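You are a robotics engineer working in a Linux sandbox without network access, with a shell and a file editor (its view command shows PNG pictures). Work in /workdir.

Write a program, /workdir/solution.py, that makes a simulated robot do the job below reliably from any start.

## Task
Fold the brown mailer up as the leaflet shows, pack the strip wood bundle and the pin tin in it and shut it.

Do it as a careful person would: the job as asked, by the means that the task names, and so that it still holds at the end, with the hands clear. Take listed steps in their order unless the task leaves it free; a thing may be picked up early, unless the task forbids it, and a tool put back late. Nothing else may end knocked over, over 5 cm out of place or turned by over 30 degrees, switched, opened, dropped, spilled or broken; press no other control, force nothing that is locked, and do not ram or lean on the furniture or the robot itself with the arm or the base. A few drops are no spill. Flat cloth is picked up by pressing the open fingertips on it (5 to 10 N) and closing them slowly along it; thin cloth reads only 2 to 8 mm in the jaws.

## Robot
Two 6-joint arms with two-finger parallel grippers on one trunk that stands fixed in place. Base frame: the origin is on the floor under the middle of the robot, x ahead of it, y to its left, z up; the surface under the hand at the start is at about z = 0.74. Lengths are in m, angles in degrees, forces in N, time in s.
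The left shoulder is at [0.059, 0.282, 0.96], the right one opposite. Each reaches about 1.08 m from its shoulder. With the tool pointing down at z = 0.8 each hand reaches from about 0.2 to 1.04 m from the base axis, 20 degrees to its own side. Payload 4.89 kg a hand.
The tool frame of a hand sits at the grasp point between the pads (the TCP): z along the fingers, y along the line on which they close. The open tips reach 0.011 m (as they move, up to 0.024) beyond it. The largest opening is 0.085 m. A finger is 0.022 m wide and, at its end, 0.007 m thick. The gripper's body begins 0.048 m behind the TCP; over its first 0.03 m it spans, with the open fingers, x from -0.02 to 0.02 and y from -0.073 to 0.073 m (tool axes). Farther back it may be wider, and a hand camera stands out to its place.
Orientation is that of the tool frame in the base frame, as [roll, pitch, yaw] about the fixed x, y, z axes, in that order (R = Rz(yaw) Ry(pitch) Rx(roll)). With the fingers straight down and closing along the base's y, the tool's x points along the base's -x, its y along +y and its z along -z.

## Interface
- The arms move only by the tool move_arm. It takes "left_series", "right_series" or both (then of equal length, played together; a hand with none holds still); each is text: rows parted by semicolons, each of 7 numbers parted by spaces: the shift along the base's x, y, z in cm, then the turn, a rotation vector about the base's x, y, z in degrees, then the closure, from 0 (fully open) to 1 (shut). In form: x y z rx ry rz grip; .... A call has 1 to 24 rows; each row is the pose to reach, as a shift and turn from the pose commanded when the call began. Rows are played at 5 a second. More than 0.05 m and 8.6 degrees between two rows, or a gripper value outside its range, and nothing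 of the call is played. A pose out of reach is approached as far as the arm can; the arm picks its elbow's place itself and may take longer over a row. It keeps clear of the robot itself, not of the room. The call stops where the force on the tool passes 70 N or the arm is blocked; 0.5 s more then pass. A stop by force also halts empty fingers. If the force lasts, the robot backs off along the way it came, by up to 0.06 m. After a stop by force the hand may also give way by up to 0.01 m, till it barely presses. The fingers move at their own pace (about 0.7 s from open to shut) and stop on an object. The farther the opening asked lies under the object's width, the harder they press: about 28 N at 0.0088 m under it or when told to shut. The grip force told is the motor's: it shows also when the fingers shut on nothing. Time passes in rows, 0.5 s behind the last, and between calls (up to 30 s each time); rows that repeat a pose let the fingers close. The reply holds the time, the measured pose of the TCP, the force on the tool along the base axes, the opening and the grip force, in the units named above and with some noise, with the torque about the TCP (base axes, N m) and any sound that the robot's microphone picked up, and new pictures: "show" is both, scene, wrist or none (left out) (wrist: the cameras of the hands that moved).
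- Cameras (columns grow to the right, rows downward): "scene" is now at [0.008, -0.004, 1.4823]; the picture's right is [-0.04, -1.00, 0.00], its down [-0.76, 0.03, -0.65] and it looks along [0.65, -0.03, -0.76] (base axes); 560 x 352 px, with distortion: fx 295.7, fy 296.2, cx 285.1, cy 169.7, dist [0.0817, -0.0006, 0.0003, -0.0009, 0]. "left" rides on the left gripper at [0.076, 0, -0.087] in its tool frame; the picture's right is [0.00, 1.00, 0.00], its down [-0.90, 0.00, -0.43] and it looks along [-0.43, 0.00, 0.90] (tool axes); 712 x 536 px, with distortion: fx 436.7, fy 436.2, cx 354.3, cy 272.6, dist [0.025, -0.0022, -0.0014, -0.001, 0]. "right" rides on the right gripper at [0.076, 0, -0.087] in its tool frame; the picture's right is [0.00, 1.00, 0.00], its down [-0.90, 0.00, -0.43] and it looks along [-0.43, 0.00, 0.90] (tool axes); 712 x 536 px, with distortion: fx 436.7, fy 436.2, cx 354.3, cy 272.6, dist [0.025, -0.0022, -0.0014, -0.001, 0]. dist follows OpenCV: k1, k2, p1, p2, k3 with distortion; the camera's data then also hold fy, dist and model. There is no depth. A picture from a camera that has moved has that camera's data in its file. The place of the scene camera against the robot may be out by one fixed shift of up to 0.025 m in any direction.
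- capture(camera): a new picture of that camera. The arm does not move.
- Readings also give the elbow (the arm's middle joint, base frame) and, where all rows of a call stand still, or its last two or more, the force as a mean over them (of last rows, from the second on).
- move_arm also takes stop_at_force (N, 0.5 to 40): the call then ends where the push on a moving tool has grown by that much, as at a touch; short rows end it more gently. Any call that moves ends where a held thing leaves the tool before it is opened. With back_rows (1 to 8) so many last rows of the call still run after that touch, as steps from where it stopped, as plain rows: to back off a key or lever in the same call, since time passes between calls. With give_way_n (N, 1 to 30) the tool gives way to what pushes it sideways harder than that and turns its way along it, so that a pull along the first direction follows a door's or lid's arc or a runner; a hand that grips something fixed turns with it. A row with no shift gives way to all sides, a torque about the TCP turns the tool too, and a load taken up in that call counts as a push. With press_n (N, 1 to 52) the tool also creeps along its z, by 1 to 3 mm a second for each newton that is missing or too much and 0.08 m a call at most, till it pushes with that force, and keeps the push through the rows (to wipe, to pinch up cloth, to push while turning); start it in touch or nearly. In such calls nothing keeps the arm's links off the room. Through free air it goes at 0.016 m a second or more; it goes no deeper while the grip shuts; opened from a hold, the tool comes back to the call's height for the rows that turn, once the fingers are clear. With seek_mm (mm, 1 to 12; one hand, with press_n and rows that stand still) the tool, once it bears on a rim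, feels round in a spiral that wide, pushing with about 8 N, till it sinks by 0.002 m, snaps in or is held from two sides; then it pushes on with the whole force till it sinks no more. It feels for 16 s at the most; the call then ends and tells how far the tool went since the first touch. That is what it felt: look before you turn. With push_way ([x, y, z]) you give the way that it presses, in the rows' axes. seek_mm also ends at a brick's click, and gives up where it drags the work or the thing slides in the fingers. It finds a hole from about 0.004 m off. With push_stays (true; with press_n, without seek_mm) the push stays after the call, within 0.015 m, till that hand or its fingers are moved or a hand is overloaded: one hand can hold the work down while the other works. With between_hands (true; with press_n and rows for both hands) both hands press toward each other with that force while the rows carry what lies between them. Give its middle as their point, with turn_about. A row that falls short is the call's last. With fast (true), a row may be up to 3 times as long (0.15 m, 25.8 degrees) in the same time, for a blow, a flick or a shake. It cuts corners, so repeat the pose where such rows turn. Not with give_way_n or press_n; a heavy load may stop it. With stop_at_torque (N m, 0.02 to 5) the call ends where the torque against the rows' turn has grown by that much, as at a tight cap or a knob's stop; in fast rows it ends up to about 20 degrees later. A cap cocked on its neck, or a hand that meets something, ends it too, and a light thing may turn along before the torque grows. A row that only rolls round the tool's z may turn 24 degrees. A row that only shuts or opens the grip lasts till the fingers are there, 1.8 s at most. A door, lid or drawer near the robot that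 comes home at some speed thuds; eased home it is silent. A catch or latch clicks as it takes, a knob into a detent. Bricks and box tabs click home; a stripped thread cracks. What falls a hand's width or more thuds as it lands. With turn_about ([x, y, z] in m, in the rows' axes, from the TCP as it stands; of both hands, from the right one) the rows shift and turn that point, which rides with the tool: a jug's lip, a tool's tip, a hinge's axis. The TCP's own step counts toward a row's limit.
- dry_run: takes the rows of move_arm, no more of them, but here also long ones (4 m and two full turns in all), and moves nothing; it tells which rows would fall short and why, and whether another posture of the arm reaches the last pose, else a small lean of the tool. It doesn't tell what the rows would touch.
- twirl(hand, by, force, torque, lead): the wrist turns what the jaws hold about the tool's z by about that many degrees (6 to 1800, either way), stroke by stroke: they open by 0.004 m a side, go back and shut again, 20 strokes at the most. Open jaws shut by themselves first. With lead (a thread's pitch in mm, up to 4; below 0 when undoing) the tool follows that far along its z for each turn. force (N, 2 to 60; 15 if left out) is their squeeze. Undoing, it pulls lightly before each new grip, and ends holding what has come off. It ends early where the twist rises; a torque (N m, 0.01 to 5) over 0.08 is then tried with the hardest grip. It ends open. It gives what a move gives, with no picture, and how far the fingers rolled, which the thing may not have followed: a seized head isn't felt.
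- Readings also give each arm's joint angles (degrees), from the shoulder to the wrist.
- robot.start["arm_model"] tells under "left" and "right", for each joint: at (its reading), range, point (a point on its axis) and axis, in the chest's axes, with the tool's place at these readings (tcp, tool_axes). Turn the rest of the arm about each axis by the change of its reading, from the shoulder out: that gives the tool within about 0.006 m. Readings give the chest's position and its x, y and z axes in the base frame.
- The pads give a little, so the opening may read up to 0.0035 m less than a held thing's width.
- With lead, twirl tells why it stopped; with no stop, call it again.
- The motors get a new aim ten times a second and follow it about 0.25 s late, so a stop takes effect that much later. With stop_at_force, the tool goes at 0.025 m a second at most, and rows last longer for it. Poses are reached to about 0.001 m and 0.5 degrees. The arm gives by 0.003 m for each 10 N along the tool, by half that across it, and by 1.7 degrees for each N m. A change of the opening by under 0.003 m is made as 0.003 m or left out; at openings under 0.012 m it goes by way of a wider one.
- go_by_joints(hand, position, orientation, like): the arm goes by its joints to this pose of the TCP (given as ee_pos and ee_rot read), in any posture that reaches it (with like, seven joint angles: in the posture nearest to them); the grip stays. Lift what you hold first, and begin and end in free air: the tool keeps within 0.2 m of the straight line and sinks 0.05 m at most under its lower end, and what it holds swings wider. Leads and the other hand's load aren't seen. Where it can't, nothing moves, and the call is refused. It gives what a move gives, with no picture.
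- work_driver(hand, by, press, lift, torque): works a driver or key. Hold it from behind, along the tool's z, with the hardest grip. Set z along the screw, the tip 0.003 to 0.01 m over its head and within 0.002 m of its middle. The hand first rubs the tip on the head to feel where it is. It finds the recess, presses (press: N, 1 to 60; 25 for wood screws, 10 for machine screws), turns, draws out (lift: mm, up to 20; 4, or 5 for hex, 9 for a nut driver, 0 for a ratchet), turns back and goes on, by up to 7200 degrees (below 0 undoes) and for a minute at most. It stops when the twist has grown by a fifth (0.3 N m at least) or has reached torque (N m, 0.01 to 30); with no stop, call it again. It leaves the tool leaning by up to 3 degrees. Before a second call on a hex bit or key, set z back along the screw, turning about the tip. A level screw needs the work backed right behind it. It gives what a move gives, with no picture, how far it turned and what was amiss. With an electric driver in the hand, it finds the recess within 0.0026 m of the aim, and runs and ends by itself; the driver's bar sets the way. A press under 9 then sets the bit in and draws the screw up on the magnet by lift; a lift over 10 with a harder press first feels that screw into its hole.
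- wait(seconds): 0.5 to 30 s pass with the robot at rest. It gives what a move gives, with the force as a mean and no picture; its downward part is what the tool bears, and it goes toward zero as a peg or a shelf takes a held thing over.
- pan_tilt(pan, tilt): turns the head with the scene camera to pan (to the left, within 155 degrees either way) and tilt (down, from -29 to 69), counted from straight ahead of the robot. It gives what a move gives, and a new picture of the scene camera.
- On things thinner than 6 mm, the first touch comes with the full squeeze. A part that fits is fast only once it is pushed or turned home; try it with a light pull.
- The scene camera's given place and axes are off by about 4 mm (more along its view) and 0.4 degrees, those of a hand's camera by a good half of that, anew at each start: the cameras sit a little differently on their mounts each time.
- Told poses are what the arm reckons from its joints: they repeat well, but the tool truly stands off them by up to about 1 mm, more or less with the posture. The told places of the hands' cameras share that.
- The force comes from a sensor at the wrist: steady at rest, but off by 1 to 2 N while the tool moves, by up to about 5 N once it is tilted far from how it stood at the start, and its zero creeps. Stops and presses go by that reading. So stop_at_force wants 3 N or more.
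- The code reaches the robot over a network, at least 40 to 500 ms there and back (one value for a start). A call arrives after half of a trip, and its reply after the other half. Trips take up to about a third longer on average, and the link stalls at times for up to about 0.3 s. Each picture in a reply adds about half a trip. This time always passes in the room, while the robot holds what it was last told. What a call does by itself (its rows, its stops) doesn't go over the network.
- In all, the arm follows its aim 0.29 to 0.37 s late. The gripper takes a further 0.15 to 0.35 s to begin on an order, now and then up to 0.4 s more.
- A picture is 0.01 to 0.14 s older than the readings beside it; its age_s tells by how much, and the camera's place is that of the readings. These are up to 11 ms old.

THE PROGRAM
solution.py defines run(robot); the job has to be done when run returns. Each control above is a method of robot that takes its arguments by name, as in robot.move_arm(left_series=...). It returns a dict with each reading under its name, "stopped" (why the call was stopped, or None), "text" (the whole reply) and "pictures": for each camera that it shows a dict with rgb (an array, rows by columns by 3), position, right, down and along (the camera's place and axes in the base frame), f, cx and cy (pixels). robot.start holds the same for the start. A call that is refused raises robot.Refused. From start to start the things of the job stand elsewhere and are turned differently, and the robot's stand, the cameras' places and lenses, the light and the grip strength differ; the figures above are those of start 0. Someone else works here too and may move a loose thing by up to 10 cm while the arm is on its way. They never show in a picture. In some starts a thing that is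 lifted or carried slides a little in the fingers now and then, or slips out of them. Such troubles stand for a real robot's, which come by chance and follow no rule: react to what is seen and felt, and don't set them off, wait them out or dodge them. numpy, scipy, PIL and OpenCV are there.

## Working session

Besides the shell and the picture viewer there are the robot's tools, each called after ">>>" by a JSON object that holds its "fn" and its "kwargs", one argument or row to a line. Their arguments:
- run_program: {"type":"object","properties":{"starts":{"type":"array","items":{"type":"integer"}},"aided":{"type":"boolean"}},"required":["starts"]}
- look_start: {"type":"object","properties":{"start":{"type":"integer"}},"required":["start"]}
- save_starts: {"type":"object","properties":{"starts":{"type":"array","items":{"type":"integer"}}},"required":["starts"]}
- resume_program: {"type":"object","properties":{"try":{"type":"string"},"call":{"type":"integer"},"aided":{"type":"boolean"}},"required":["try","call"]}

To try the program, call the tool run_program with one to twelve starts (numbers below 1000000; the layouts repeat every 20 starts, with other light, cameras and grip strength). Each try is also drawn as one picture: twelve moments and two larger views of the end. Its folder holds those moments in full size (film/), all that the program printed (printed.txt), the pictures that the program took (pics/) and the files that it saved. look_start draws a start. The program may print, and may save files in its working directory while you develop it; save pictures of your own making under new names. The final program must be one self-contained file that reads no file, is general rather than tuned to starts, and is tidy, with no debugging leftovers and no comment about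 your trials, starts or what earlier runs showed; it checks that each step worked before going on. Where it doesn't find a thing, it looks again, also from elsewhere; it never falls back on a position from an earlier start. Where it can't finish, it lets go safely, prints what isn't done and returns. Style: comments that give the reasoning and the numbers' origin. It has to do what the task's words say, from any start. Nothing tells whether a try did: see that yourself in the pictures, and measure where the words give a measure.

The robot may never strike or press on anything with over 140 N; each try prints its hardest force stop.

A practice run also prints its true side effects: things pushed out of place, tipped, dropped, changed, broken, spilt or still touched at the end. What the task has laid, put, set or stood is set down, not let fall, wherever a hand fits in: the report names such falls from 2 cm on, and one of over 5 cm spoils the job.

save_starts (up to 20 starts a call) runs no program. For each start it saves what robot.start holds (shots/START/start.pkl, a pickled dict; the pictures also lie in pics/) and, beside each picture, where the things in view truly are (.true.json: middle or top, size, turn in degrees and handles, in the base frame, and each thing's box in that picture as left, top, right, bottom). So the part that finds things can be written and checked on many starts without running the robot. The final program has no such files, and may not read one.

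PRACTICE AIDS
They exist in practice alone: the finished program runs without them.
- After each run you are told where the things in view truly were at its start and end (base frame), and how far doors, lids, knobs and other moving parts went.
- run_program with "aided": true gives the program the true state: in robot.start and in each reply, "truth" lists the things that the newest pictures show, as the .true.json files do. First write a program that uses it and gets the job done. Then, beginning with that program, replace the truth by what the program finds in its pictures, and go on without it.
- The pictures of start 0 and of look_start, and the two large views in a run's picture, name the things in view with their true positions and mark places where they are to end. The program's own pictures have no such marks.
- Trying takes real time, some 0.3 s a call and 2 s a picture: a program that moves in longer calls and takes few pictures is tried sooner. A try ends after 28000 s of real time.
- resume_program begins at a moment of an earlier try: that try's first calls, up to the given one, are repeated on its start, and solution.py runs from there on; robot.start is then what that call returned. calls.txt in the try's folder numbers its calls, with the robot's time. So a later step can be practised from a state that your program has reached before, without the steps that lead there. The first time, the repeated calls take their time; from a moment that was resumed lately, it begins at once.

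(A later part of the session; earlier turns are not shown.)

```bash
cd /workdir && cat dev/core.py dev/model.py dev/bench.py
```

```text
"""Folds the mailer up from its flat blank, packs the wood bundle and the pin tin in it, and shuts it.

Card springs back: a crease keeps only about two thirds of what it was bent beyond 20 degrees. So each panel is bent to
its crease's limit, near 160 degrees, and then stands about square by itself. One hand works while the other holds the
mailer down. After every step the two hand cameras measure all creases against a model of the blank: the next step starts
from those angles, and a step that didn't take is done again.

Lengths are in mm, angles in degrees, forces in N. A waypoint is (TCP, tool axes, opening) in the base frame.
"""
import math
import re

import cv2
import numpy as np
from scipy.spatial.transform import Rotation as Rot

HANDS = ("left", "right")
X, Y, Z = np.eye(3)
TABLE = 740     # height of the bench's top


def sin(deg): return math.sin(math.radians(deg))
def cos(deg): return math.cos(math.radians(deg))
def vec(*v): return np.array(v, float)
def unit(v): return np.asarray(v, float) / np.linalg.norm(v)
def rot(axis, deg): return cv2.Rodrigues(unit(axis) * math.radians(deg))[0]
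def other(hand): return HANDS[hand == "left"]
def side_of(hand): return -1 if hand == "left" else 1


# ---------------------------------------------------------------- the hands
def tool(camera, lean=None, deg=0.0):
    """Tool axes: fingers down with the camera toward `camera`, then the wrist leant toward `lean`."""
    x = unit(camera)
    R = np.column_stack([x, np.cross(-Z, x), -Z])
    return R if lean is None else rot(np.cross(Z, lean), deg) @ R


def reach(opening):
    """How far the finger ends stand beyond the TCP: they swing on 57 mm links, from 11 when open to 24 when shut."""
    return 23.8 - 57 * (0.9943 - math.sqrt(1 - (opening / 114 - 0.106) ** 2))


def backed(waypoint, by):
    """The waypoint, drawn back along the fingers."""
    p, R, opening = waypoint
    return p - by * R[:, 2], R, opening


# The shut fingers' corners in tool axes, from between their ends: 22 wide, each 6.5 thick, and 12.5 from 5 mm farther up.
TIPS = vec(*[(x, s * y, z) for x in (-11, 11) for s in (-1, 1) for y, z in ((0, 0), (6.5, 0), (12.5, -5))])


class Frame:
    """A place and a turn on the bench."""

    def __init__(self, origin, yaw):
        self.o, self.yaw, self.R = np.array(origin, float), yaw, rot(Z, yaw)

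    def out(self, q): return self.o + np.asarray(q, float) @ self.R.T
    def into(self, p): return (np.asarray(p, float) - self.o) @ self.R

    def pose(self, q, R, opening=0.0, at=None):
        """Waypoint that has the tool's point `at` (if None, between the finger ends) at q; q and R are in this frame."""
        at = vec(0, 0, reach(opening)) if at is None else np.asarray(at, float)
        return self.out(q) - self.R @ R @ at, self.R @ R, opening


class Mishap(Exception):
    """Something didn't go as planned: the hands let go, and the robot looks before it tries again."""


class Arms:
    """Turns paths of waypoints into move_arm's rows. Those count from the commanded pose, which `aim` keeps track of."""

    def __init__(self, robot):
        self.robot = robot
        self.last = robot.start
        self.aim = {h: self.pose(h) for h in HANDS}
        self.opening = {h: min(85.0, self.gap(h)) for h in HANDS}
        self.carrying, self.blocked, self.clicks = False, False, 0

    def pose(self, h):
        return 1000 * vec(*self.last[h + "_ee_pos"]), Rot.from_euler("xyz", self.last[h + "_ee_rot"], degrees=True).as_matrix()

    def point(self, h, at=None):
        """Where the tool's point `at` (if None, between the finger ends) is measured to be."""
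        p, R = self.pose(h)
        return p + R @ (vec(0, 0, reach(self.opening[h])) if at is None else np.asarray(at, float))

    def force(self, h): return vec(*self.last[h + "_contact_force"])
    def gap(self, h): return 1000 * self.last[h + "_opening"]
    def here(self, h, opening=None): return (*self.aim[h], self.opening[h] if opening is None else opening)
    def shifted(self, h, by): return (self.aim[h][0] + by, self.aim[h][1], self.opening[h])

    def rows(self, h, path, step, turn):
        """The path, cut into pieces of at most `step` mm and `turn` degrees."""
        p, R = self.aim[h]
        rows = []
        for q, S, opening in path:
            rv = Rot.from_matrix(S @ R.T).as_rotvec()
            n = max(1, math.ceil(max(np.linalg.norm(q - p) / step, math.degrees(np.linalg.norm(rv)) / turn) - 1e-6))
            rows += [(p + (q - p) * i / n, Rot.from_rotvec(rv * i / n).as_matrix() @ R, opening) for i in range(1, n + 1)]
            p, R = q, S
        return rows

    def text(self, h, row):
        (p0, R0), (p, R, opening) = self.aim[h], row
        numbers = *(p - p0) / 10, *Rot.from_matrix(R @ R0.T).as_rotvec(degrees=True), 1 - opening / 85
        return " ".join("%.4f" % number for number in numbers)

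    def play(self, plans, free, options):
        """One call of move_arm. Returns why it stopped, if it did."""
        series = {h + "_series": ";".join(self.text(h, row) for row in rows) for h, rows in plans.items()}
        self.last = self.robot.move_arm(**series, **options)
        self.clicks += "click" in self.last["text"]
        stopped = self.last["stopped"] or ("out of reach" if "out of reach" in self.last["text"] else None)
        self.blocked = "leant on" in self.last["text"] and bool(stopped)
        for h, rows in plans.items():
            start = self.aim[h][0]
            p, R, self.opening[h] = rows[-1]
            now, turned = self.pose(h)
            if stopped and "row's line" in stopped and np.linalg.norm(p - start) > 0:
                # A touch leaves the commanded pose on the line that it was following.
                way = unit(p - start)
                p = start + way * np.dot(now - start, way)
            elif stopped:
                p, R = now, turned
            elif "press_n" in options:
                # The robot crept on by itself, to beyond the measured pose by the arm's give (mm for each N).
                way = vec(*options["push_way"])
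                give = 0.15 + 0.3 * np.dot(way, R[:, 2]) ** 2
                p = p + way * (np.dot(now - p, way) - give * np.dot(self.force(h), way))
            elif free:
                # In free air the hand stands where it is told, so the readings mend any slip in this reckoning.
                p = now if np.linalg.norm(p - now) > 2 else (p + now) / 2
                R = Rot.from_rotvec(Rot.from_matrix(turned @ R.T).as_rotvec() / 2).as_matrix() @ R
            self.aim[h] = p, R
        return stopped

    def move(self, paths, step=40.0, turn=8.0, free=False, **options):
        """Plays the hands' paths together, 24 rows a call; `free` says that they end touching nothing.
        Returns whether stop_at_force ended them. Any other stop is a mishap."""
        while True:
            plans = {h: self.rows(h, path, step, turn) for h, path in paths.items()}
            n = max(len(rows) for rows in plans.values())
            plans = {h: rows + rows[-1:] * (n - len(rows)) for h, rows in plans.items()}
            done = min(n, 24)
            stopped = self.play({h: rows[:done] for h, rows in plans.items()}, free and done == n, options)
            if stopped and "left the tool" in stopped and not self.carrying:
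                # A panel that leaves the fingers is taken for a lost load: the path goes on from that row.
                row = re.search(r"row (\d+)", stopped)
                done, stopped = (int(row.group(1)) if row else done) - 1, None
            if stopped and "as was asked" not in stopped:
                raise Mishap(stopped)
            if stopped or done == n:
                return stopped is not None
            paths = {}
            for h, rows in plans.items():
                crept = self.aim[h][0] - rows[done - 1][0] if "press_n" in options and done else 0
                paths[h] = [(p + crept, R, opening) for p, R, opening in rows[done:]]

    def go(self, h, path, **options):
        return self.move({h: path}, **options)

    def touch(self, h, way, most, force=3.0):
        """Feels along `way` for `most` mm. The rows are short, as a stop takes effect a third of a second late."""
        return self.go(h, [self.shifted(h, unit(way) * most)], step=1.5, stop_at_force=force)

    def press(self, h, way, force, rows=4, **options):
        self.go(h, [self.here(h)] * rows, press_n=force, push_way=[float(v) for v in unit(way)], **options)


# ---------------------------------------------------------------- the mailer
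# Box frame: origin under the middle of the base, u to the right, v toward the lid, z up.
# The sizes are those of the flat blank, as measured in close pictures.
U, V = X, Y
HALF = 1.4      # half the card's thickness; the creases lie in its middle
SQUARE = -90    # the box frame's turn when the front wall faces the robot


def blank():
    """Each panel as name: (parent, a point on its crease, the way outward, outline), all as the blank lies flat."""
    def whole(half):
        return half + [(-u, v) for u, v in reversed(half)]

    panels = {
        "base": (None, None, None, whole([(95.5, -51.5), (95.5, 51.5)])),
        "front": ("base", (0, -51.5), (0, -1), whole([(92.5, -112.3), (92.5, -51.5)])),
        "back": ("base", (0, 51.5), (0, 1), whole([(92.5, 51.5), (92.5, 112.3)])),
        "lid": ("back", (0, 112.3), (0, 1), whole([(84.5, 112.3), (84.5, 211.5)])),
        "flap": ("lid", (0, 211.5), (0, 1), whole([(80, 211.5), (80, 244.5), (73.5, 260), (58, 266.5)]))}
    for hand in HANDS:
        s = side_of(hand)
        # A side wall is a strip of three panels, which rolls over the ears; its tab locks in a slot of the base.
        parts = {
            "outer": ("base", 95.5, 0, [(95.5, -53), (156.5, -53), (156.5, 53), (95.5, 53)]),
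            "top": (hand + " outer", 156.5, 0, [(156.5, -49), (163.5, -49), (163.5, 49), (156.5, 49)]),
            "inner": (hand + " top", 163.5, 0, [(163.5, -49), (222.5, -46), (222.5, 46), (163.5, 49)]),
            "front ear": ("front", 92.5, -51.5, [(92.5, -110), (115, -110), (140, -94), (140, -54), (92.5, -54)]),
            "back ear": ("back", 92.5, 51.5, [(92.5, 54), (140, 54), (140, 94), (115, 110), (92.5, 110)]),
            "wing": ("lid", 84.5, 112.3, [(84.5, 114), (104, 120), (119.5, 132), (136.5, 159), (136.5, 187), (84.5, 205)])}
        for name, (parent, u, v, outline) in parts.items():
            panels[hand + " " + name] = (parent, (s * u, v), (s, 0), [(s * a, b) for a, b in outline[::s]])
    return panels


def prism(outline, height):
    return vec(*[(u, v, z) for u, v in outline for z in (0, height)])


PANELS = blank()
HINGES = list(PANELS)[1:]   # a crease has its panel's name; its angle is 0 when flat and 90 in the finished box
SLABS = {name: prism(outline, 2 * HALF) for name, (_, _, _, outline) in PANELS.items()}


def placed(angles):
    """Each panel's (R, t) that takes its flat points to the box frame."""
    poses = {}
    for name, (parent, point, out, _) in PANELS.items():
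        if parent is None:
            poses[name] = np.eye(3), np.zeros(3)
        else:
            R, t = poses[parent]
            S, p = rot((out[1], -out[0], 0), angles.get(name, 0.0)), vec(*point, HALF)
            poses[name] = R @ S, t + R @ (p - S @ p)
    return poses


def crease(name, angles):
    """A point on the panel's crease, the way outward along the panel, and the way it folds (its inner normal)."""
    R, t = placed(angles)[name]
    _, point, out, _ = PANELS[name]
    return t + R @ vec(*point, HALF), R @ vec(*out, 0), R[:, 2]


def slabs(box, angles):
    """The corners of each panel, in the base frame."""
    return [box.out(SLABS[name] @ R.T + t) for name, (R, t) in placed(angles).items()]


# ---------------------------------------------------------------- getting about and looking
BASE = Frame((0, 0, 0), 0)
# Where the right hand's camera waits, from the mailer's middle with the box frame's axes set square (the left one
# mirrors it), the point that the hand faces, and its lean. From the sides the cameras see every crease about end on.
SIDE_VIEW = (290, -60, 400), (0, 40), 16
FRONT_VIEW = (150, -130, 420), (150, 100), 0
# A hull round the gripper and its camera, in tool axes.
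HAND = vec(*[(x, s * y, z) for s in (-1, 1)
             for xs, y, z in (((-15, 15), 50, 25), ((-60, 100), 75, -70), ((-60, 100), 60, -260)) for x in xs])


class Bench:
    """What the robot knows of the bench, and how it finds that out."""

    def __init__(self, robot):
        self.robot, self.arms, self.eyes = robot, Arms(robot), Eyes(robot)
        self.box = self.edge = None                 # the box frame, and the x of the bench's front edge
        self.angles = dict.fromkeys(HINGES, 0.0)    # as last seen
        self.expected = {}                          # the angles that the present step should leave
        self.locked = set()                         # creases that a locked side wall holds square
        self.clicks_before = {}                     # how many clicks had been heard before a side wall was rolled
        self.pictures, self.holder = {}, None       # each hand's last look, and the hand that last held the mailer
        self.bundle = Thing("strip wood bundle", "stuff", "pale", [(65, 18), (-65, 18), (-65, -18), (65, -18)], 17, 6)
        self.tin = Thing("pin tin", "blue", "blue", [(25 * cos(a), 25 * sin(a)) for a in range(0, 360, 30)], 18, 2.5)

    def headroom(self):
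        """A height at which the finger ends pass over the mailer, both as it was seen and as the step leaves it."""
        solids = slabs(self.box, self.angles) + slabs(self.box, {**self.angles, **self.expected})
        return max(np.concatenate(solids)[:, 2].max(), TABLE + 62) + 35

    def rise(self, h):
        A = self.arms
        return [A.shifted(h, max(self.headroom() - A.point(h)[2], 0) * Z)]

    def travel(self, h, *path):
        """Over everything on the bench to a place above the first waypoint, then along the waypoints."""
        p, R, opening = path[0]
        above = vec(p[0], p[1], max(p[2], self.headroom() + 20)), R, opening
        self.arms.go(h, self.rise(h) + [above, *path], free=True)

    def park(self, *hands, view=SIDE_VIEW):
        """The hands wait high beside the mailer, open, their cameras on it."""
        (u, v, z), toward, tilt = view
        desk, paths = Frame(self.box.o, SQUARE), {}
        for h in hands:
            s = side_of(h)
            back = unit((s * (u - toward[0]), v - toward[1], 0))
            goal = desk.pose(vec(s * u, v, z), tool(back, back, tilt), 85, CAMERA)
            if np.linalg.norm(goal[0] - self.arms.aim[h][0]) > 5:
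                paths[h] = self.rise(h) + [goal]
        if paths:
            self.arms.move(paths, free=True)

    def both_views(self, view=SIDE_VIEW):
        self.park(*HANDS, view=view)
        self.pictures = {h: self.eyes.capture(h) for h in HANDS}
        return list(self.pictures.values())

    def head_views(self):
        """The head's picture and, for as long as more are asked for, others to the left, the right and nearer by."""
        yield self.eyes.capture("scene")
        for pan, tilt in ((25, 50), (-25, 50), (0, 62), (0, 50)):
            self.robot.pan_tilt(pan=pan, tilt=tilt)
            yield self.eyes.capture("scene")

    def survey(self):
        """Finds the blank from the head, then fits it and all three cameras' errors to five pictures."""
        for head in self.head_views():
            head.error[:] = 0
            self.box = rough = locate(head, Frame((*BENCH.mean((0, 1)), TABLE), SQUARE), self.angles)
            if refine([head], rough, self.angles, [])[2] < 0.4:
                continue
            pictures = self.both_views(FRONT_VIEW) + self.both_views()
            head = self.eyes.capture("scene")
            self.box = locate(pictures[-1], rough, self.angles, 60)
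            # The head may be 25 mm out, more than the fine fit can find; the hand's camera shows by how much.
            head.error[:3] = head.axes @ (self.box.o - locate(head, self.box, self.angles, 12).o)
            self.box, match = self.eyes.calibrate(pictures + [head], self.box, self.angles)
            if match > 0.8:
                # Whatever the picture says, the bench reaches under the blank's base.
                self.edge = np.clip(front_edge(head), self.box.o[0] - 250, self.box.o[0] - 50)
                return
        raise Mishap("the flat mailer wasn't found")

    def look(self):
        """Measures where the mailer stands and how far each crease is folded. A true fit matches about nine tenths of the
        outline; with a poor one the mailer is sought anew, also from the front, and all folded creases are doubted."""
        worked = [name for name in self.expected if name not in self.locked]
        bent = [name for name in HINGES if name in worked or abs(self.angles[name]) > 5 and name not in self.locked]
        guesses = [{**self.angles, **self.expected}, self.angles]
        for attempt, view in enumerate((SIDE_VIEW, SIDE_VIEW, FRONT_VIEW, SIDE_VIEW)):
            pictures = self.both_views(view)
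            rough = swing(pictures, self.box, guesses, bent if attempt else worked)
            box, angles, match = refine(pictures, self.box, rough, bent)
            if match > 0.8 - 0.04 * attempt and view is SIDE_VIEW:
                self.box, self.angles, self.expected = box, {**angles, **dict.fromkeys(self.locked, 90.0)}, {}
                return
            fits = [refine(pictures, locate(picture, locate(picture, self.box, guess, 48), guess, 12), guess, bent)
                    for picture in pictures for guess in guesses]
            box, _, match = max([(box, angles, match)] + fits, key=lambda found: found[2])
            if match > 0.5:
                self.box = box
        raise Mishap("the mailer isn't in a shape that is known")

    def watch(self, h):
        """Makes sure that nobody has moved the mailer since the last look. The waiting hand's camera has stood still
        since, so card and bench must not have changed places in its picture, save behind the other hand."""
        before, now = self.pictures[h], self.eyes.capture(h)
        p, R = self.arms.pose(other(h))
        now.hide([p + HAND @ R.T])
        near = cv2.dilate(now.fill(slabs(self.box, self.angles)), np.ones((61, 61)))
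        changed = near * sum((a.maps["card"] > 0.5) & (b.maps["stuff"] < -0.5) for a, b in ((before, now), (now, before)))
        if cv2.erode(changed.astype(np.uint8), np.ones((3, 3))).sum() > 150:
            raise Mishap("the mailer was moved")

    def correct(self, shift):
        """The mailer was felt this far from where it was seen: later looks allow for that."""
        for picture in self.pictures.values():
            picture.error[:3] += picture.axes @ shift

    def search(self, thing):
        """Finds a thing on the bench: from the head, else from both hands, else with the head turned."""
        def views():
            yield self.eyes.capture("scene")
            yield from self.both_views(FRONT_VIEW)
            yield from self.head_views()

        for picture in views():
            found = thing.find(picture, slabs(self.box, self.angles))
            if found:
                thing.frame = found
                return
        raise Mishap("the %s wasn't found" % thing.name)
```

```bash
cd /workdir && cat dev/job.py
```

```text
# ---------------------------------------------------------------- folding
def side_parts(h):
    """The creases that stand square once this side wall is locked."""
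    return ["front", "back"] + [h + " " + part for part in ("outer", "top", "inner", "front ear", "back ear")]


class Edge:
    """A free edge of the flat blank by which the panel `name` is raised. The fingers' insides are at a and b, their
    flat sides against the edge; `camera` is 1 if the hand's camera faces away from the blank, else -1."""

    def __init__(self, name, a, b, camera):
        self.name, self.camera = name, camera
        self.hinge, self.out, _ = crease(name, {})
        a, b = vec(*a, HALF), vec(*b, HALF)
        self.middle, self.along, self.gap = (a + b) / 2, unit(a - b), np.linalg.norm(a - b)
        self.normal = self.outward(self.along)
        self.length = np.dot(self.middle - self.hinge, self.out) / np.dot(self.normal, self.out)
        self.at = vec(-11 * camera, 0, reach(self.gap))

    def outward(self, along):
        normal = unit(np.cross(along, Z))
        return normal * np.sign(np.dot(normal, self.out))

    def turn(self, angle):
        return rot(np.cross(self.out, Z), angle)

    def axes(self, angle, lean):
        """Tool axes that keep both fingers on the edge as the panel turns, the wrist leant outward by `lean`."""
        along = self.turn(angle) @ self.along
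        normal = self.outward(along)
        up = unit(Z - along * along[2])
        x, z = self.camera * (normal * cos(lean) - up * sin(lean)), -(up * cos(lean) + normal * sin(lean))
        return np.column_stack([x, np.cross(z, x), z])

    def behind(self, box, angle, depth, lean):
        """Waypoint with the fingers against the panel at this angle, their ends `depth` past its edge."""
        S, R = self.turn(angle), self.axes(angle, lean)
        down = R[:, 2] if np.dot(R[:, 2], S[:, 2]) < 0 else -S @ self.normal
        return box.pose(self.hinge + S @ (self.middle - self.hinge - HALF * Z) + depth * down, R, self.gap, self.at)


def faded(offset, angle):
    """What was felt at a flat panel's edge holds while that edge bears on the fingers, and no longer once its face does."""
    return offset * np.interp(angle, (50, 100), (1, 0))


class Folder(Bench):
    """The leaflet's steps. `h` is the hand that does it, and s its side. The leans and turns of the hand are those that keep
    the gripper's body and camera clear of the standing panels and of the other hand."""

    def hold(self, h, u, v, R, force=25, z=None, opening=0):
        """Presses the mailer to the bench at (u, v), on its base or at the height z, and keeps pressing."""
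        A, B = self.arms, self.box
        foot = vec(u, v, z or 2 * HALF - (TIPS @ R.T)[:, 2].min())
        self.travel(h, B.pose(foot * (1, 1, 0) + 105 * Z, R, opening))
        self.watch(other(h))
        self.holder = h
        A.go(h, [B.pose(foot + 7 * Z, R, opening)], free=True)
        if not A.touch(h, -Z, 12, 4):
            raise Mishap("the holding hand met nothing")
        A.press(h, -Z, force, push_stays=True)
        self.watch(other(h))

    def hold_for_front(self, h):
        # Only friction holds the flat blank against the 25 N or so that it takes to overbend a wall: hence 38 N.
        s = side_of(h)
        self.hold(h, -8 * s, 22, rot(V, 25 * s) @ tool(-V, V, 10), 38)

    def hold_for_back(self, h):
        self.hold(h, 0, -18, tool(-V, -V, 15), 38)

    def hold_inside(self, h, u=48):
        s = side_of(h)
        self.hold(h, u * s, -4, tool(s * U, s * U, 12))

    def hold_front(self, h):
        """With the box packed, it is held by the top of its front wall."""
        self.hold(h, 45 * side_of(h), -54, tool(-V, -V, 22), 25, 62, 45)

    def hold_side(self, h):
        """Or by the outer rim of a side wall, which leaves the lid and its wings free."""
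        s = side_of(h)
        self.hold(h, 101.5 * s, 0, tool(s * U, s * U, 10), 35, 63, 60)

    def hold_ears(self, h):
        """The first side wall only rolls in between walls that stand within a few degrees of square. So the holding hand
        sets a finger on the cut corner of each ear at its own side and closes: that draws both walls upright."""
        A, B, s = self.arms, self.box, side_of(h)

        def at(v, above=-1.5):
            # The ears' tops are 60 high, and their corners fall by 16 in 25 from v = 29 inward.
            return B.pose(vec(96 * s, 0, 59.9 - 0.64 * max(29 - v, 0) + above), tool(s * U), 2 * v - 13)

        self.travel(h, at(33, 40))
        self.watch(other(h))
        self.holder, self.expected = h, {h + " outer": 30}      # the hand pushes the lifted strip beside it down a little
        A.go(h, [at(33, 8)], free=True)
        A.touch(h, -Z, 12, 3)
        A.go(h, [at(v) for v in np.arange(31.4, 23, -1.6)])
        A.go(h, [at(v) for v in np.arange(21.8, 13, -1.6)])
        A.press(h, -Z, 8, 6, push_stays=True)

    def get_under(self, h, edge, rise, steps, push):
        """No finger fits under flat card, so the fingers push against its edge and walk it up by friction. In each step one
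        finger carries the edge up by `rise` while the other stays low, just off it; then the low one takes over.
        Returns the panel's angle, how far below the edge the finger ends are, and the hand's offset from the model."""
        A, B = self.arms, self.box
        R0, gap, out, along = edge.axes(0, 0), edge.gap, edge.normal, edge.along
        half = gap / 2 + 6.5
        lead = math.degrees(2.2 / (2 * half)) * np.cross(out, along)[2]     # the turn that sets one finger 2.2 mm back
        most = math.degrees(math.asin(0.9 * rise / (2 * half)))             # the roll that raises one finger by a step

        def pose(q, roll, yaw, at):
            return B.pose(q, rot(Z, yaw * lead) @ rot(np.cross(along, Z), roll * most) @ R0, gap, at)

        def arc(z):
            return z * Z + (math.sqrt(edge.length ** 2 - z ** 2) + HALF * z / edge.length - edge.length) * out

        # The bench and then the edge are found by touch, as the card is under 3 mm thick.
        q, at = edge.middle * [1, 1, 0] + half * along, edge.at + R0.T @ (half * along)
        self.travel(h, *[pose(q + 7 * out + z * Z, 0, 1, at) for z in (60, 5)])
        floor = B.into(A.point(h, at))[2] + 0.5 if A.touch(h, -Z, 8) else 0.0
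        q = q + floor * Z
        A.go(h, [pose(q + 7 * out, 0, 1, at)])
        way = -B.R @ out
        if not A.touch(h, way, 14 + edge.length * (1 - cos(self.angles[edge.name])), 3):
            raise Mishap("the card's edge wasn't felt")
        A.press(h, way, push, 6)
        if abs(self.angles[edge.name]) < 3:
            # A touch is about as good as a look, so they meet near the middle.
            self.correct(0.6 * way * np.clip(np.dot(A.point(h, at) - B.out(q), way), -3, 3))
        q = q + out * np.dot(B.into(A.aim[h][0] + A.aim[h][1] @ at) - q, out)

        # q is where the carrying finger meets the edge, `at` that point on the finger, and k tells which finger it is.
        path, height, k = [], 0.0, 1
        for _ in range(steps):
            path += [pose(q + arc(height + t * rise) - arc(height), k * t, k, at) for t in np.linspace(0.2, 1, 5)]
            q, height = q + arc(height + rise) - arc(height), height + rise
            path += [pose(q, k, k * t, at) for t in (0.5, 0)]
            at = at + R0.T @ (2 * half * (Z * math.tan(math.radians(most)) - k * along))
            q, k = B.into(path[-1][0] + path[-1][1] @ at), -k
            path += [pose(q, -k * roll, k * yaw, at) for roll, yaw in ((1, 0.5), (1, 1), (0.67, 1), (0.33, 1), (0, 1))]
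        A.go(h, path + [pose(q, 0, 0, at)] * 4, press_n=push, push_way=list(way))
        angle, depth = math.degrees(math.asin(height / edge.length)), edge.at[2] - at[2]
        give = 0.22 * push * way    # arm and fingers give by 0.22 mm for each N
        return angle, depth, A.aim[h][0] - edge.behind(B, angle, depth, 0)[0] - give

    def against(self, name, angles, shift, radius, R):
        """Waypoint with the shut fingers' ends against a panel's outer face, `radius` from its crease."""
        point, out, inward = crease(name, {**self.angles, **angles})
        return self.box.pose(point + shift + radius * out - (HALF + (TIPS @ R.T @ inward).max()) * inward, R)

    def spot(self, name, u, v):
        """Where a point of the flat blank now is, in the box frame."""
        R, t = placed(self.angles)[name]
        return t + R @ vec(u, v, HALF)

    def front_wall(self, h):
        """Past 120 degrees the wall's ears meet the flat side walls and bend back; the last of the way goes by force."""
        A, B, s = self.arms, self.box, side_of(h)
        self.expected = {"front": 88, "left front ear": -39, "right front ear": -39}
        edge = Edge("front", (57 * s, -112.3), (27 * s, -112.3), 1)     # beside the thumb notch

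        def at(angle, depth=7, offset=0):
            depth, lean = np.interp(angle, (10, 40, 70, 120), (depth, 7, 12, 7)), np.interp(angle, (60, 110), (0, 12))
            p, R, opening = edge.behind(B, angle, depth, lean)
            return p + faded(offset, angle) + B.R @ U * s * np.interp(angle, (40, 120), (0, 20)), R, opening

        if self.angles["front"] > 35:
            start, grip = self.angles["front"] - 15, ()     # the fingers fit behind it as it stands
            self.travel(h, at(start))
        else:
            start, *grip = self.get_under(h, edge, 6, 2, 9)
        A.go(h, [at(a, *grip) for a in np.arange(start + 4, 40, 4)])
        A.go(h, [at(a, *grip) for a in np.arange(43, 167, 7)] + [at(167)])
        A.press(h, B.R @ crease("front", {"front": 160})[2], 28, 6)
        A.go(h, [at(a) for a in range(155, 60, -12)])

    def lift_back(self, h):
        """The back wall has no free edge. The rear edge of a wing is the nearest, and raises it with the lid, far enough
        that a finger fits behind it afterwards."""
        A, B, s = self.arms, self.box, side_of(h)
        self.expected = {"back": 44, "lid": 1}
        edge = Edge("back", (100 * s, 199.6), (126.5 * s, 190.5), -1)
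        start, depth, offset = self.get_under(h, edge, 11, 2, 8)

        def at(angle):
            p, R, opening = edge.behind(B, angle, depth + np.interp(angle, (12, 40, 80), (0, -4, 0)), 0)
            k = np.interp(angle, (32, 58), (0, 1))      # the hand leans aside as the lid comes up past its camera
            S = rot(B.R @ V, 14 * k * s)
            return p + (R - S @ R) @ edge.at + faded(offset, angle) + B.R @ vec(7 * k * s, 0, -3 * k), S @ R, opening

        A.go(h, [at(a) for a in np.arange(start + 2, 21, 2)])
        A.go(h, [at(a) for a in np.arange(23, 45, 3)])
        A.go(h, [at(a) for a in np.arange(50, 107, 7)])
        A.go(h, [at(a) for a in range(96, 30, -12)])
        A.go(h, [A.shifted(h, B.R @ U * 45 * s)])

    def back_wall(self, h):
        """The shut fingers come in low behind the lid and push the wall itself over. The lid lands on the holding hand,
        which bends it back and so leaves the box open for packing."""
        A, B, s = self.arms, self.box, side_of(h)
        self.expected = {"back": 83, "lid": -36, "left back ear": -39, "right back ear": -39}

        def axes(lean):
            return rot(V, 22 * s) @ tool(s * U, V, lean)

        def at(angle):
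            return self.against("back", {"back": angle}, 25 * s * U, 51, axes(np.interp(angle, (40, 110), (38, 46))))

        def free(v, z, lean):
            return B.pose(vec(25 * s, v, z), axes(lean))

        end = self.spot("flap", 0, 266.5)
        start = max(30, self.angles["back"] - 15)
        self.travel(h, free(min(end[1] + 72, 285), 60, 0))      # past the flap's end, but short of the leaflet
        A.go(h, [free(150, 20, 25), at(start)], step=15)
        A.go(h, [at(a) for a in np.arange(start + 6, 100, 7)])
        A.go(h, [at(a) for a in np.arange(105, 168, 6)] + [at(168)])
        A.press(h, B.R @ crease("back", {"back": 160})[2], 32, 8)
        A.go(h, [at(a) for a in range(155, 60, -12)] + [free(160, 20, 25), free(250, 50, 0)], step=20)

    def ear(self, h, wall):
        """The shut fingers reach in from the side and sweep the ear round till it nearly meets its wall."""
        A, B, s = self.arms, self.box, side_of(h)
        name, k = "%s %s ear" % (h, wall), 1 if wall == "front" else -1
        self.expected.update({name: 84, wall: self.angles[wall] - 6})       # that push also eases the wall out a little
        shift = 17 * crease(wall, self.angles)[1]

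        def axes(angle):
            lean = np.interp(angle, (0, 90), (42 if wall == "front" else 52, 42))       # lower behind, to pass under the wing
            return rot(Z, k * s * np.interp(angle, (0, 160), (-5, 15))) @ tool(-V, s * U, lean)

        def at(angle):
            return self.against(name, {name: angle}, shift, 33, axes(angle))

        rest = self.angles[name]
        start = max(rest - 30, 5)
        point, out, _ = crease(name, self.angles)
        behind_end = point + shift + 47.5 * out - 12 * s * U - k * (20 + max(rest, 0)) * V
        first = at(start) if rest > 35 else B.pose(behind_end, axes(0))
        self.travel(h, backed(first, 70), first)
        A.go(h, [at(a) for a in np.arange(start, 166, 11)] + [at(166)] * 2, step=12)
        A.go(h, [at(a) for a in range(150, 50, -15)] + [backed(at(55), 70)])

    def ears(self, h):
        for wall in ("front", "back"):
            if self.angles["%s %s ear" % (h, wall)] < 60:
                self.ear(h, wall)

    def lift_side(self, h):
        """Stands the whole strip up, so that it rests high enough for a finger to get beneath. The fingers lean like a
        ramp: a push along the strip would buckle its upper creases."""
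        A, B, s = self.arms, self.box, side_of(h)
        self.expected = {h + " outer": 40, h + " top": 1, h + " inner": 1}
        edge = Edge(h + " outer", (222.5 * s, -20), (222.5 * s, 20), 1)     # on either side of the tab
        start, depth, offset = self.get_under(h, edge, 11, 2, 5)

        def at(angle):
            lean = np.interp(angle, (start, 18, 55, 90), (0, 30, 30, 15))
            p, R, opening = edge.behind(B, angle, np.interp(angle, (start, 40, 80), (depth, 12, 20)), lean)
            return p + faded(offset, angle), R, opening

        A.go(h, [at(a) for a in np.arange(start + 2, 21, 2)])
        A.go(h, [at(a) for a in np.arange(23, 45, 3)])
        A.go(h, [at(a) for a in np.arange(50, 93, 6)])
        A.go(h, [at(a) for a in range(80, 15, -10)])

    def is_rolled(self, h):
        return self.angles[h + " outer"] > 84 and self.angles[h + " top"] + self.angles[h + " inner"] > 160

    def roll_side(self, h):
        """The inner finger takes the strip's end up, over the ears and down into the box, while the outer finger comes
        down outside the wall. `roll` is the sum of the two upper creases, 180 when the wall is done."""
        A, B, s = self.arms, self.box, side_of(h)
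        self.clicks_before[h] = A.clicks
        R, out = tool(-V), s * U

        def at(outer, roll):
            top = min(roll / 2 + max(roll - 60, 0) / 2, 90)     # both creases bend alike at first, then the top one leads
            point, along, inward = crease(h + " inner", {h + " outer": outer, h + " top": top, h + " inner": roll - top})
            if outer + roll < 90:
                pad = point + 59 * along - 16 * Z + 15 * out    # the strip's end rides on the finger's back
            else:
                ends = vec((0, 0, 0), (-6.5 * s, 0, 0), (-12.5 * s, 0, 5))
                pad = point + np.interp(roll, (90, 156), (42, 54)) * along - (HALF + (ends @ inward).max()) * inward
            opening = 64 if roll <= 90 else s * (point - pad)[0] + 8.4 + np.interp(roll, (90, 125, 180), (14, 2, 0))
            return B.pose(pad * [1, 0, 1] + opening / 2 * out + 18 * V, R, opening)

        outer, roll = self.angles[h + " outer"], min(self.angles[h + " top"] + self.angles[h + " inner"], 150)
        end = self.spot(h + " inner", 222.5 * s, 0)
        self.travel(h, at(outer, roll - 15) if outer + roll > 110 else B.pose(end + 58 * out - 20 * Z + 18 * V, R, 64))
        A.go(h, [at(*pair) for pair in np.linspace((outer, roll), (90, max(roll, 40)), 12)], step=12)
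        A.go(h, [at(90, r) for r in (*range(50, 91, 8), *range(96, 157, 6)) if r > roll])

    def lock_side(self, h):
        """Rolls the side wall and clicks its tab into the slot. The jaws squeeze the double wall, which brings the tab
        over the slot, and lean till the gripper's body bears on the wall's top. They press and open together, as the
        squeeze would otherwise carry the push by friction and keep the tab from dropping."""
        A, B, s = self.arms, self.box, side_of(h)
        self.expected.update(dict.fromkeys(side_parts(h), 90))

        def astride(gap, z, lean=40):
            # The outer finger stays on the wall's outer face, at u = 96.9.
            return B.pose(vec(s * (96.9 - gap / 2), 18, z), tool(-V, -V, lean), gap)

        if self.is_rolled(h):
            self.travel(h, astride(34, 75, 0), astride(34, 10, 0))
        else:
            self.roll_side(h)
        A.go(h, [astride(gap, 10, 0) for gap in (27, 23.5, 20, 16.5, 13.5, 13.5)])
        A.go(h, [astride(13.5, 12, 20), astride(13.5, 23)], step=8, turn=5)
        self.park(other(h))     # the mailer must be free to settle between the jaws
        for force in (36, 48, 48):
            A.go(h, [(*astride(9.4, 23)[:2], 0)] * 2)       # 9.4 is the finished wall's thickness
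            A.go(h, [A.here(h, gap) for gap in [0] * 6 + [3, 6, 9] + [12] * 6], press_n=force, push_way=[0, 0, -1])
            A.go(h, [astride(12, 18), astride(15, 23)], free=True)
            if A.clicks > self.clicks_before[h]:
                break
        A.go(h, [astride(26, z) for z in (26, 26, 100)], step=20, free=True)

    def wing(self, h):
        """Swept round like an ear, with the hand tilted to the lid as it leans back."""
        A, s = self.arms, side_of(h)
        name = h + " wing"
        self.expected = {name: 78, "lid": self.angles["lid"]}
        up = crease("lid", self.angles)[1]
        tilt = rot(U, -0.8 * math.degrees(math.atan2(up[1], up[2])))

        def at(angle):
            R = tilt @ rot(Z, -s * np.interp(angle, (0, 160), (-12, 12))) @ tool(-V, s * U, 45)
            return self.against(name, {name: angle}, 40 * up, 32, R)

        start = self.angles[name] - 25
        self.travel(h, backed(at(start), 70), at(start))
        A.go(h, [at(a) for a in np.arange(start + 10, 90, 11)], step=12)
        A.go(h, [at(a) for a in np.arange(95, 180, 11)] + [at(180)] * 2, step=12)       # beyond the limit, as the lid gives
        A.go(h, [at(a) for a in range(165, 50, -15)] + [backed(at(55), 70)])

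    def flap(self, h):
        """The lid would give way to a push, so the flap is pinched at its end and turned, with the lid drawn back meanwhile
        to spare the wrist. Bent to 124 it rests near 63, which still lets a finger curl it when the lid comes down."""
        A, B, s = self.arms, self.box, side_of(h)
        self.expected = {"lid": -28, "flap": 60}

        def at(lid, fold, opening=0, depth=20):
            point, out, _ = crease("flap", {**self.angles, "lid": lid, "flap": fold})
            R = tool(s * U, -V, max(lid + fold, 0))
            return B.pose(point + 55 * out + depth * R[:, 2] + 10 * s * U, R, opening)

        lid, fold = self.angles["lid"], self.angles["flap"]
        upright = max(lid + 8, -fold)       # the open jaws first nudge the lid on till the flap stands between them
        self.travel(h, at(lid, fold, 60, -15), at(lid, fold, 60))
        A.go(h, [at(a, fold, 30) for a in np.linspace(lid + 8, upright, 6)], free=True)
        A.go(h, [at(upright, fold)] * 2)
        A.go(h, [at(*pair) for pair in np.linspace((upright, fold), (-64, 124), 18)] + [at(-64, 124)])
        A.go(h, [at(*pair) for pair in np.linspace((-64, 124), (-34, 64), 8)] + [at(-34, 64, 30)] * 2)
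        A.go(h, [at(-34, 64, 30, -20)], free=True)

    def raise_lid(self, h):
        """Pushes the lid on to 21 degrees, where its wings reach the side walls; it then rests about upright."""
        A, s = self.arms, side_of(h)
        self.expected = {"lid": 5}

        def at(lid):
            return self.against("lid", {"lid": lid}, 30 * s * U, 86, tool(-V, s * U, 35))

        lid = self.angles["lid"]
        self.travel(h, at(lid - 18))
        A.go(h, [at(a) for a in np.arange(lid - 12, 21, 6)] + [at(21), at(21), at(10), at(-5)])

    def wings_in(self, h):
        """The wings rest a little wide and would land on the side walls. So one hand drives the lid with its upper finger
        on the flap's crease and holds the near wing in with its lower one, while the other hand holds the far wing in."""
        A, B, s = self.arms, self.box, side_of(h)
        self.expected = {"lid": 42, "left wing": 88, "right wing": 88}
        gap, helper = 58, other(h)

        def drive(lid, lean=45, back=0, up=0):
            ridge = crease("flap", {**self.angles, "lid": lid})[0]
            R = rot(Z, -20 * s) @ tool(-V, s * U, lean)
            upper = vec(0, s * gap / 2, reach(gap)) * [1, np.sign(-R[0, 1]), 1]
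            return B.pose(ridge + (41 + back) * s * U + (1 + up + back) * Z, R, gap, upper)

        def poke(lid, back=0):
            point, out, inward = crease("lid", {**self.angles, "lid": lid})
            return B.pose(point + 58 * out + 27 * inward - (90 + back) * s * U, rot(Z, 20 * s) @ tool(-V, -s * U, 45))

        lid = self.angles["lid"]
        A.move({h: self.rise(h) + [drive(lid, back=80), drive(lid, back=25)],
                helper: self.rise(helper) + [backed(poke(lid, 25), 110), poke(lid, 25)]}, free=True)
        A.move({h: [drive(lid, up=6)], helper: [poke(lid, 3)]}, step=5)
        for lids in ([lid] * 2, np.linspace(lid, 18, 6), np.linspace(21, 36, 6)):
            A.move({h: [drive(a) for a in lids], helper: [poke(a) for a in lids]})
        # Both wings are inside now. Bent on to 80, the lid rests near 40 and keeps them there.
        A.move({h: [drive(40)], helper: [poke(36, 30), backed(poke(36, 30), 60)]})
        A.go(h, [drive(a, np.interp(a, (40, 70), (45, 12))) for a in range(44, 81, 4)])
        A.go(h, [drive(a, 12, up=6) for a in range(70, 20, -8)] + [drive(22, 12, up=30)])

    def tuck(self, h):
        """One finger is on the lid, the other on the flap. Closing curls the flap to 119 degrees, so that its end passes
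        inside the front wall as the lid comes down; then the front finger gets clear and the rear one presses the lid home."""
        A, B, s = self.arms, self.box, side_of(h)
        self.expected = {"lid": 90, "flap": 88}

        def on(name, radius, lid, fold):
            point, out, inward = crease(name, {**self.angles, "lid": lid, "flap": fold})
            return point + radius * out - HALF * inward

        def astride(rear, front, up=0):
            y = s * unit(front - rear)
            R = np.column_stack([s * U, y, np.cross(s * U, y)])
            return B.pose((rear + front) / 2 + 8 * s * U + up * Z, R, np.linalg.norm(front - rear))

        def at(lid, fold, up=0):
            return astride(on("lid", 70, lid, 0), on("flap", 30, lid, fold), up)

        def free(lid, up=0):
            rear = on("lid", 70, lid, 0)
            return astride(rear, vec(0, -66, max(rear[2] - 10, min(rear[2], 76))), up)

        lid, fold = self.angles["lid"], self.angles["flap"]
        self.travel(h, at(lid, fold, 10))
        A.go(h, [at(a, fold) for a in np.linspace(lid, 50, 4)])
        for folds in (np.linspace(fold, 84, 7), np.linspace(88, 119, 8)):
            A.go(h, [at(50, f) for f in folds])
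        A.go(h, [at(a, 119) for a in np.arange(52, 67, 2)])
        A.go(h, [at(66, 106), free(67)])
        A.go(h, [free(a) for a in range(70, 89, 3)])
        A.press(h, -Z, 12, 8)
        A.go(h, [free(a, 3) for a in range(90, 60, -4)])

    def slide(self, h, goal):
        """Takes the mailer by its standing front wall and slides it to `goal`. The waiting hand goes along, to stay clear."""
        A, B = self.arms, self.box
        R, foot = tool(side_of(h) * U), vec(0, -51.5, 28)
        self.travel(h, B.pose(foot + 70 * Z, R, 56))
        self.watch(other(h))
        A.go(h, [B.pose(foot, R, 56)], free=True)
        A.go(h, [B.pose(foot, R)] * 2)
        shift, turn = goal.o - B.o, (goal.yaw - B.yaw + 180) % 360 - 180
        path = [Frame(B.o + k * shift, B.yaw + k * turn).pose(foot + 1.5 * Z, R) for k in np.linspace(0, 1, 7)]
        path += [goal.pose(foot, R)] + [goal.pose(foot, R, 40)] * 2
        self.box = goal
        A.move({h: path, other(h): [A.shifted(other(h), shift)]}, step=15, turn=5)
```

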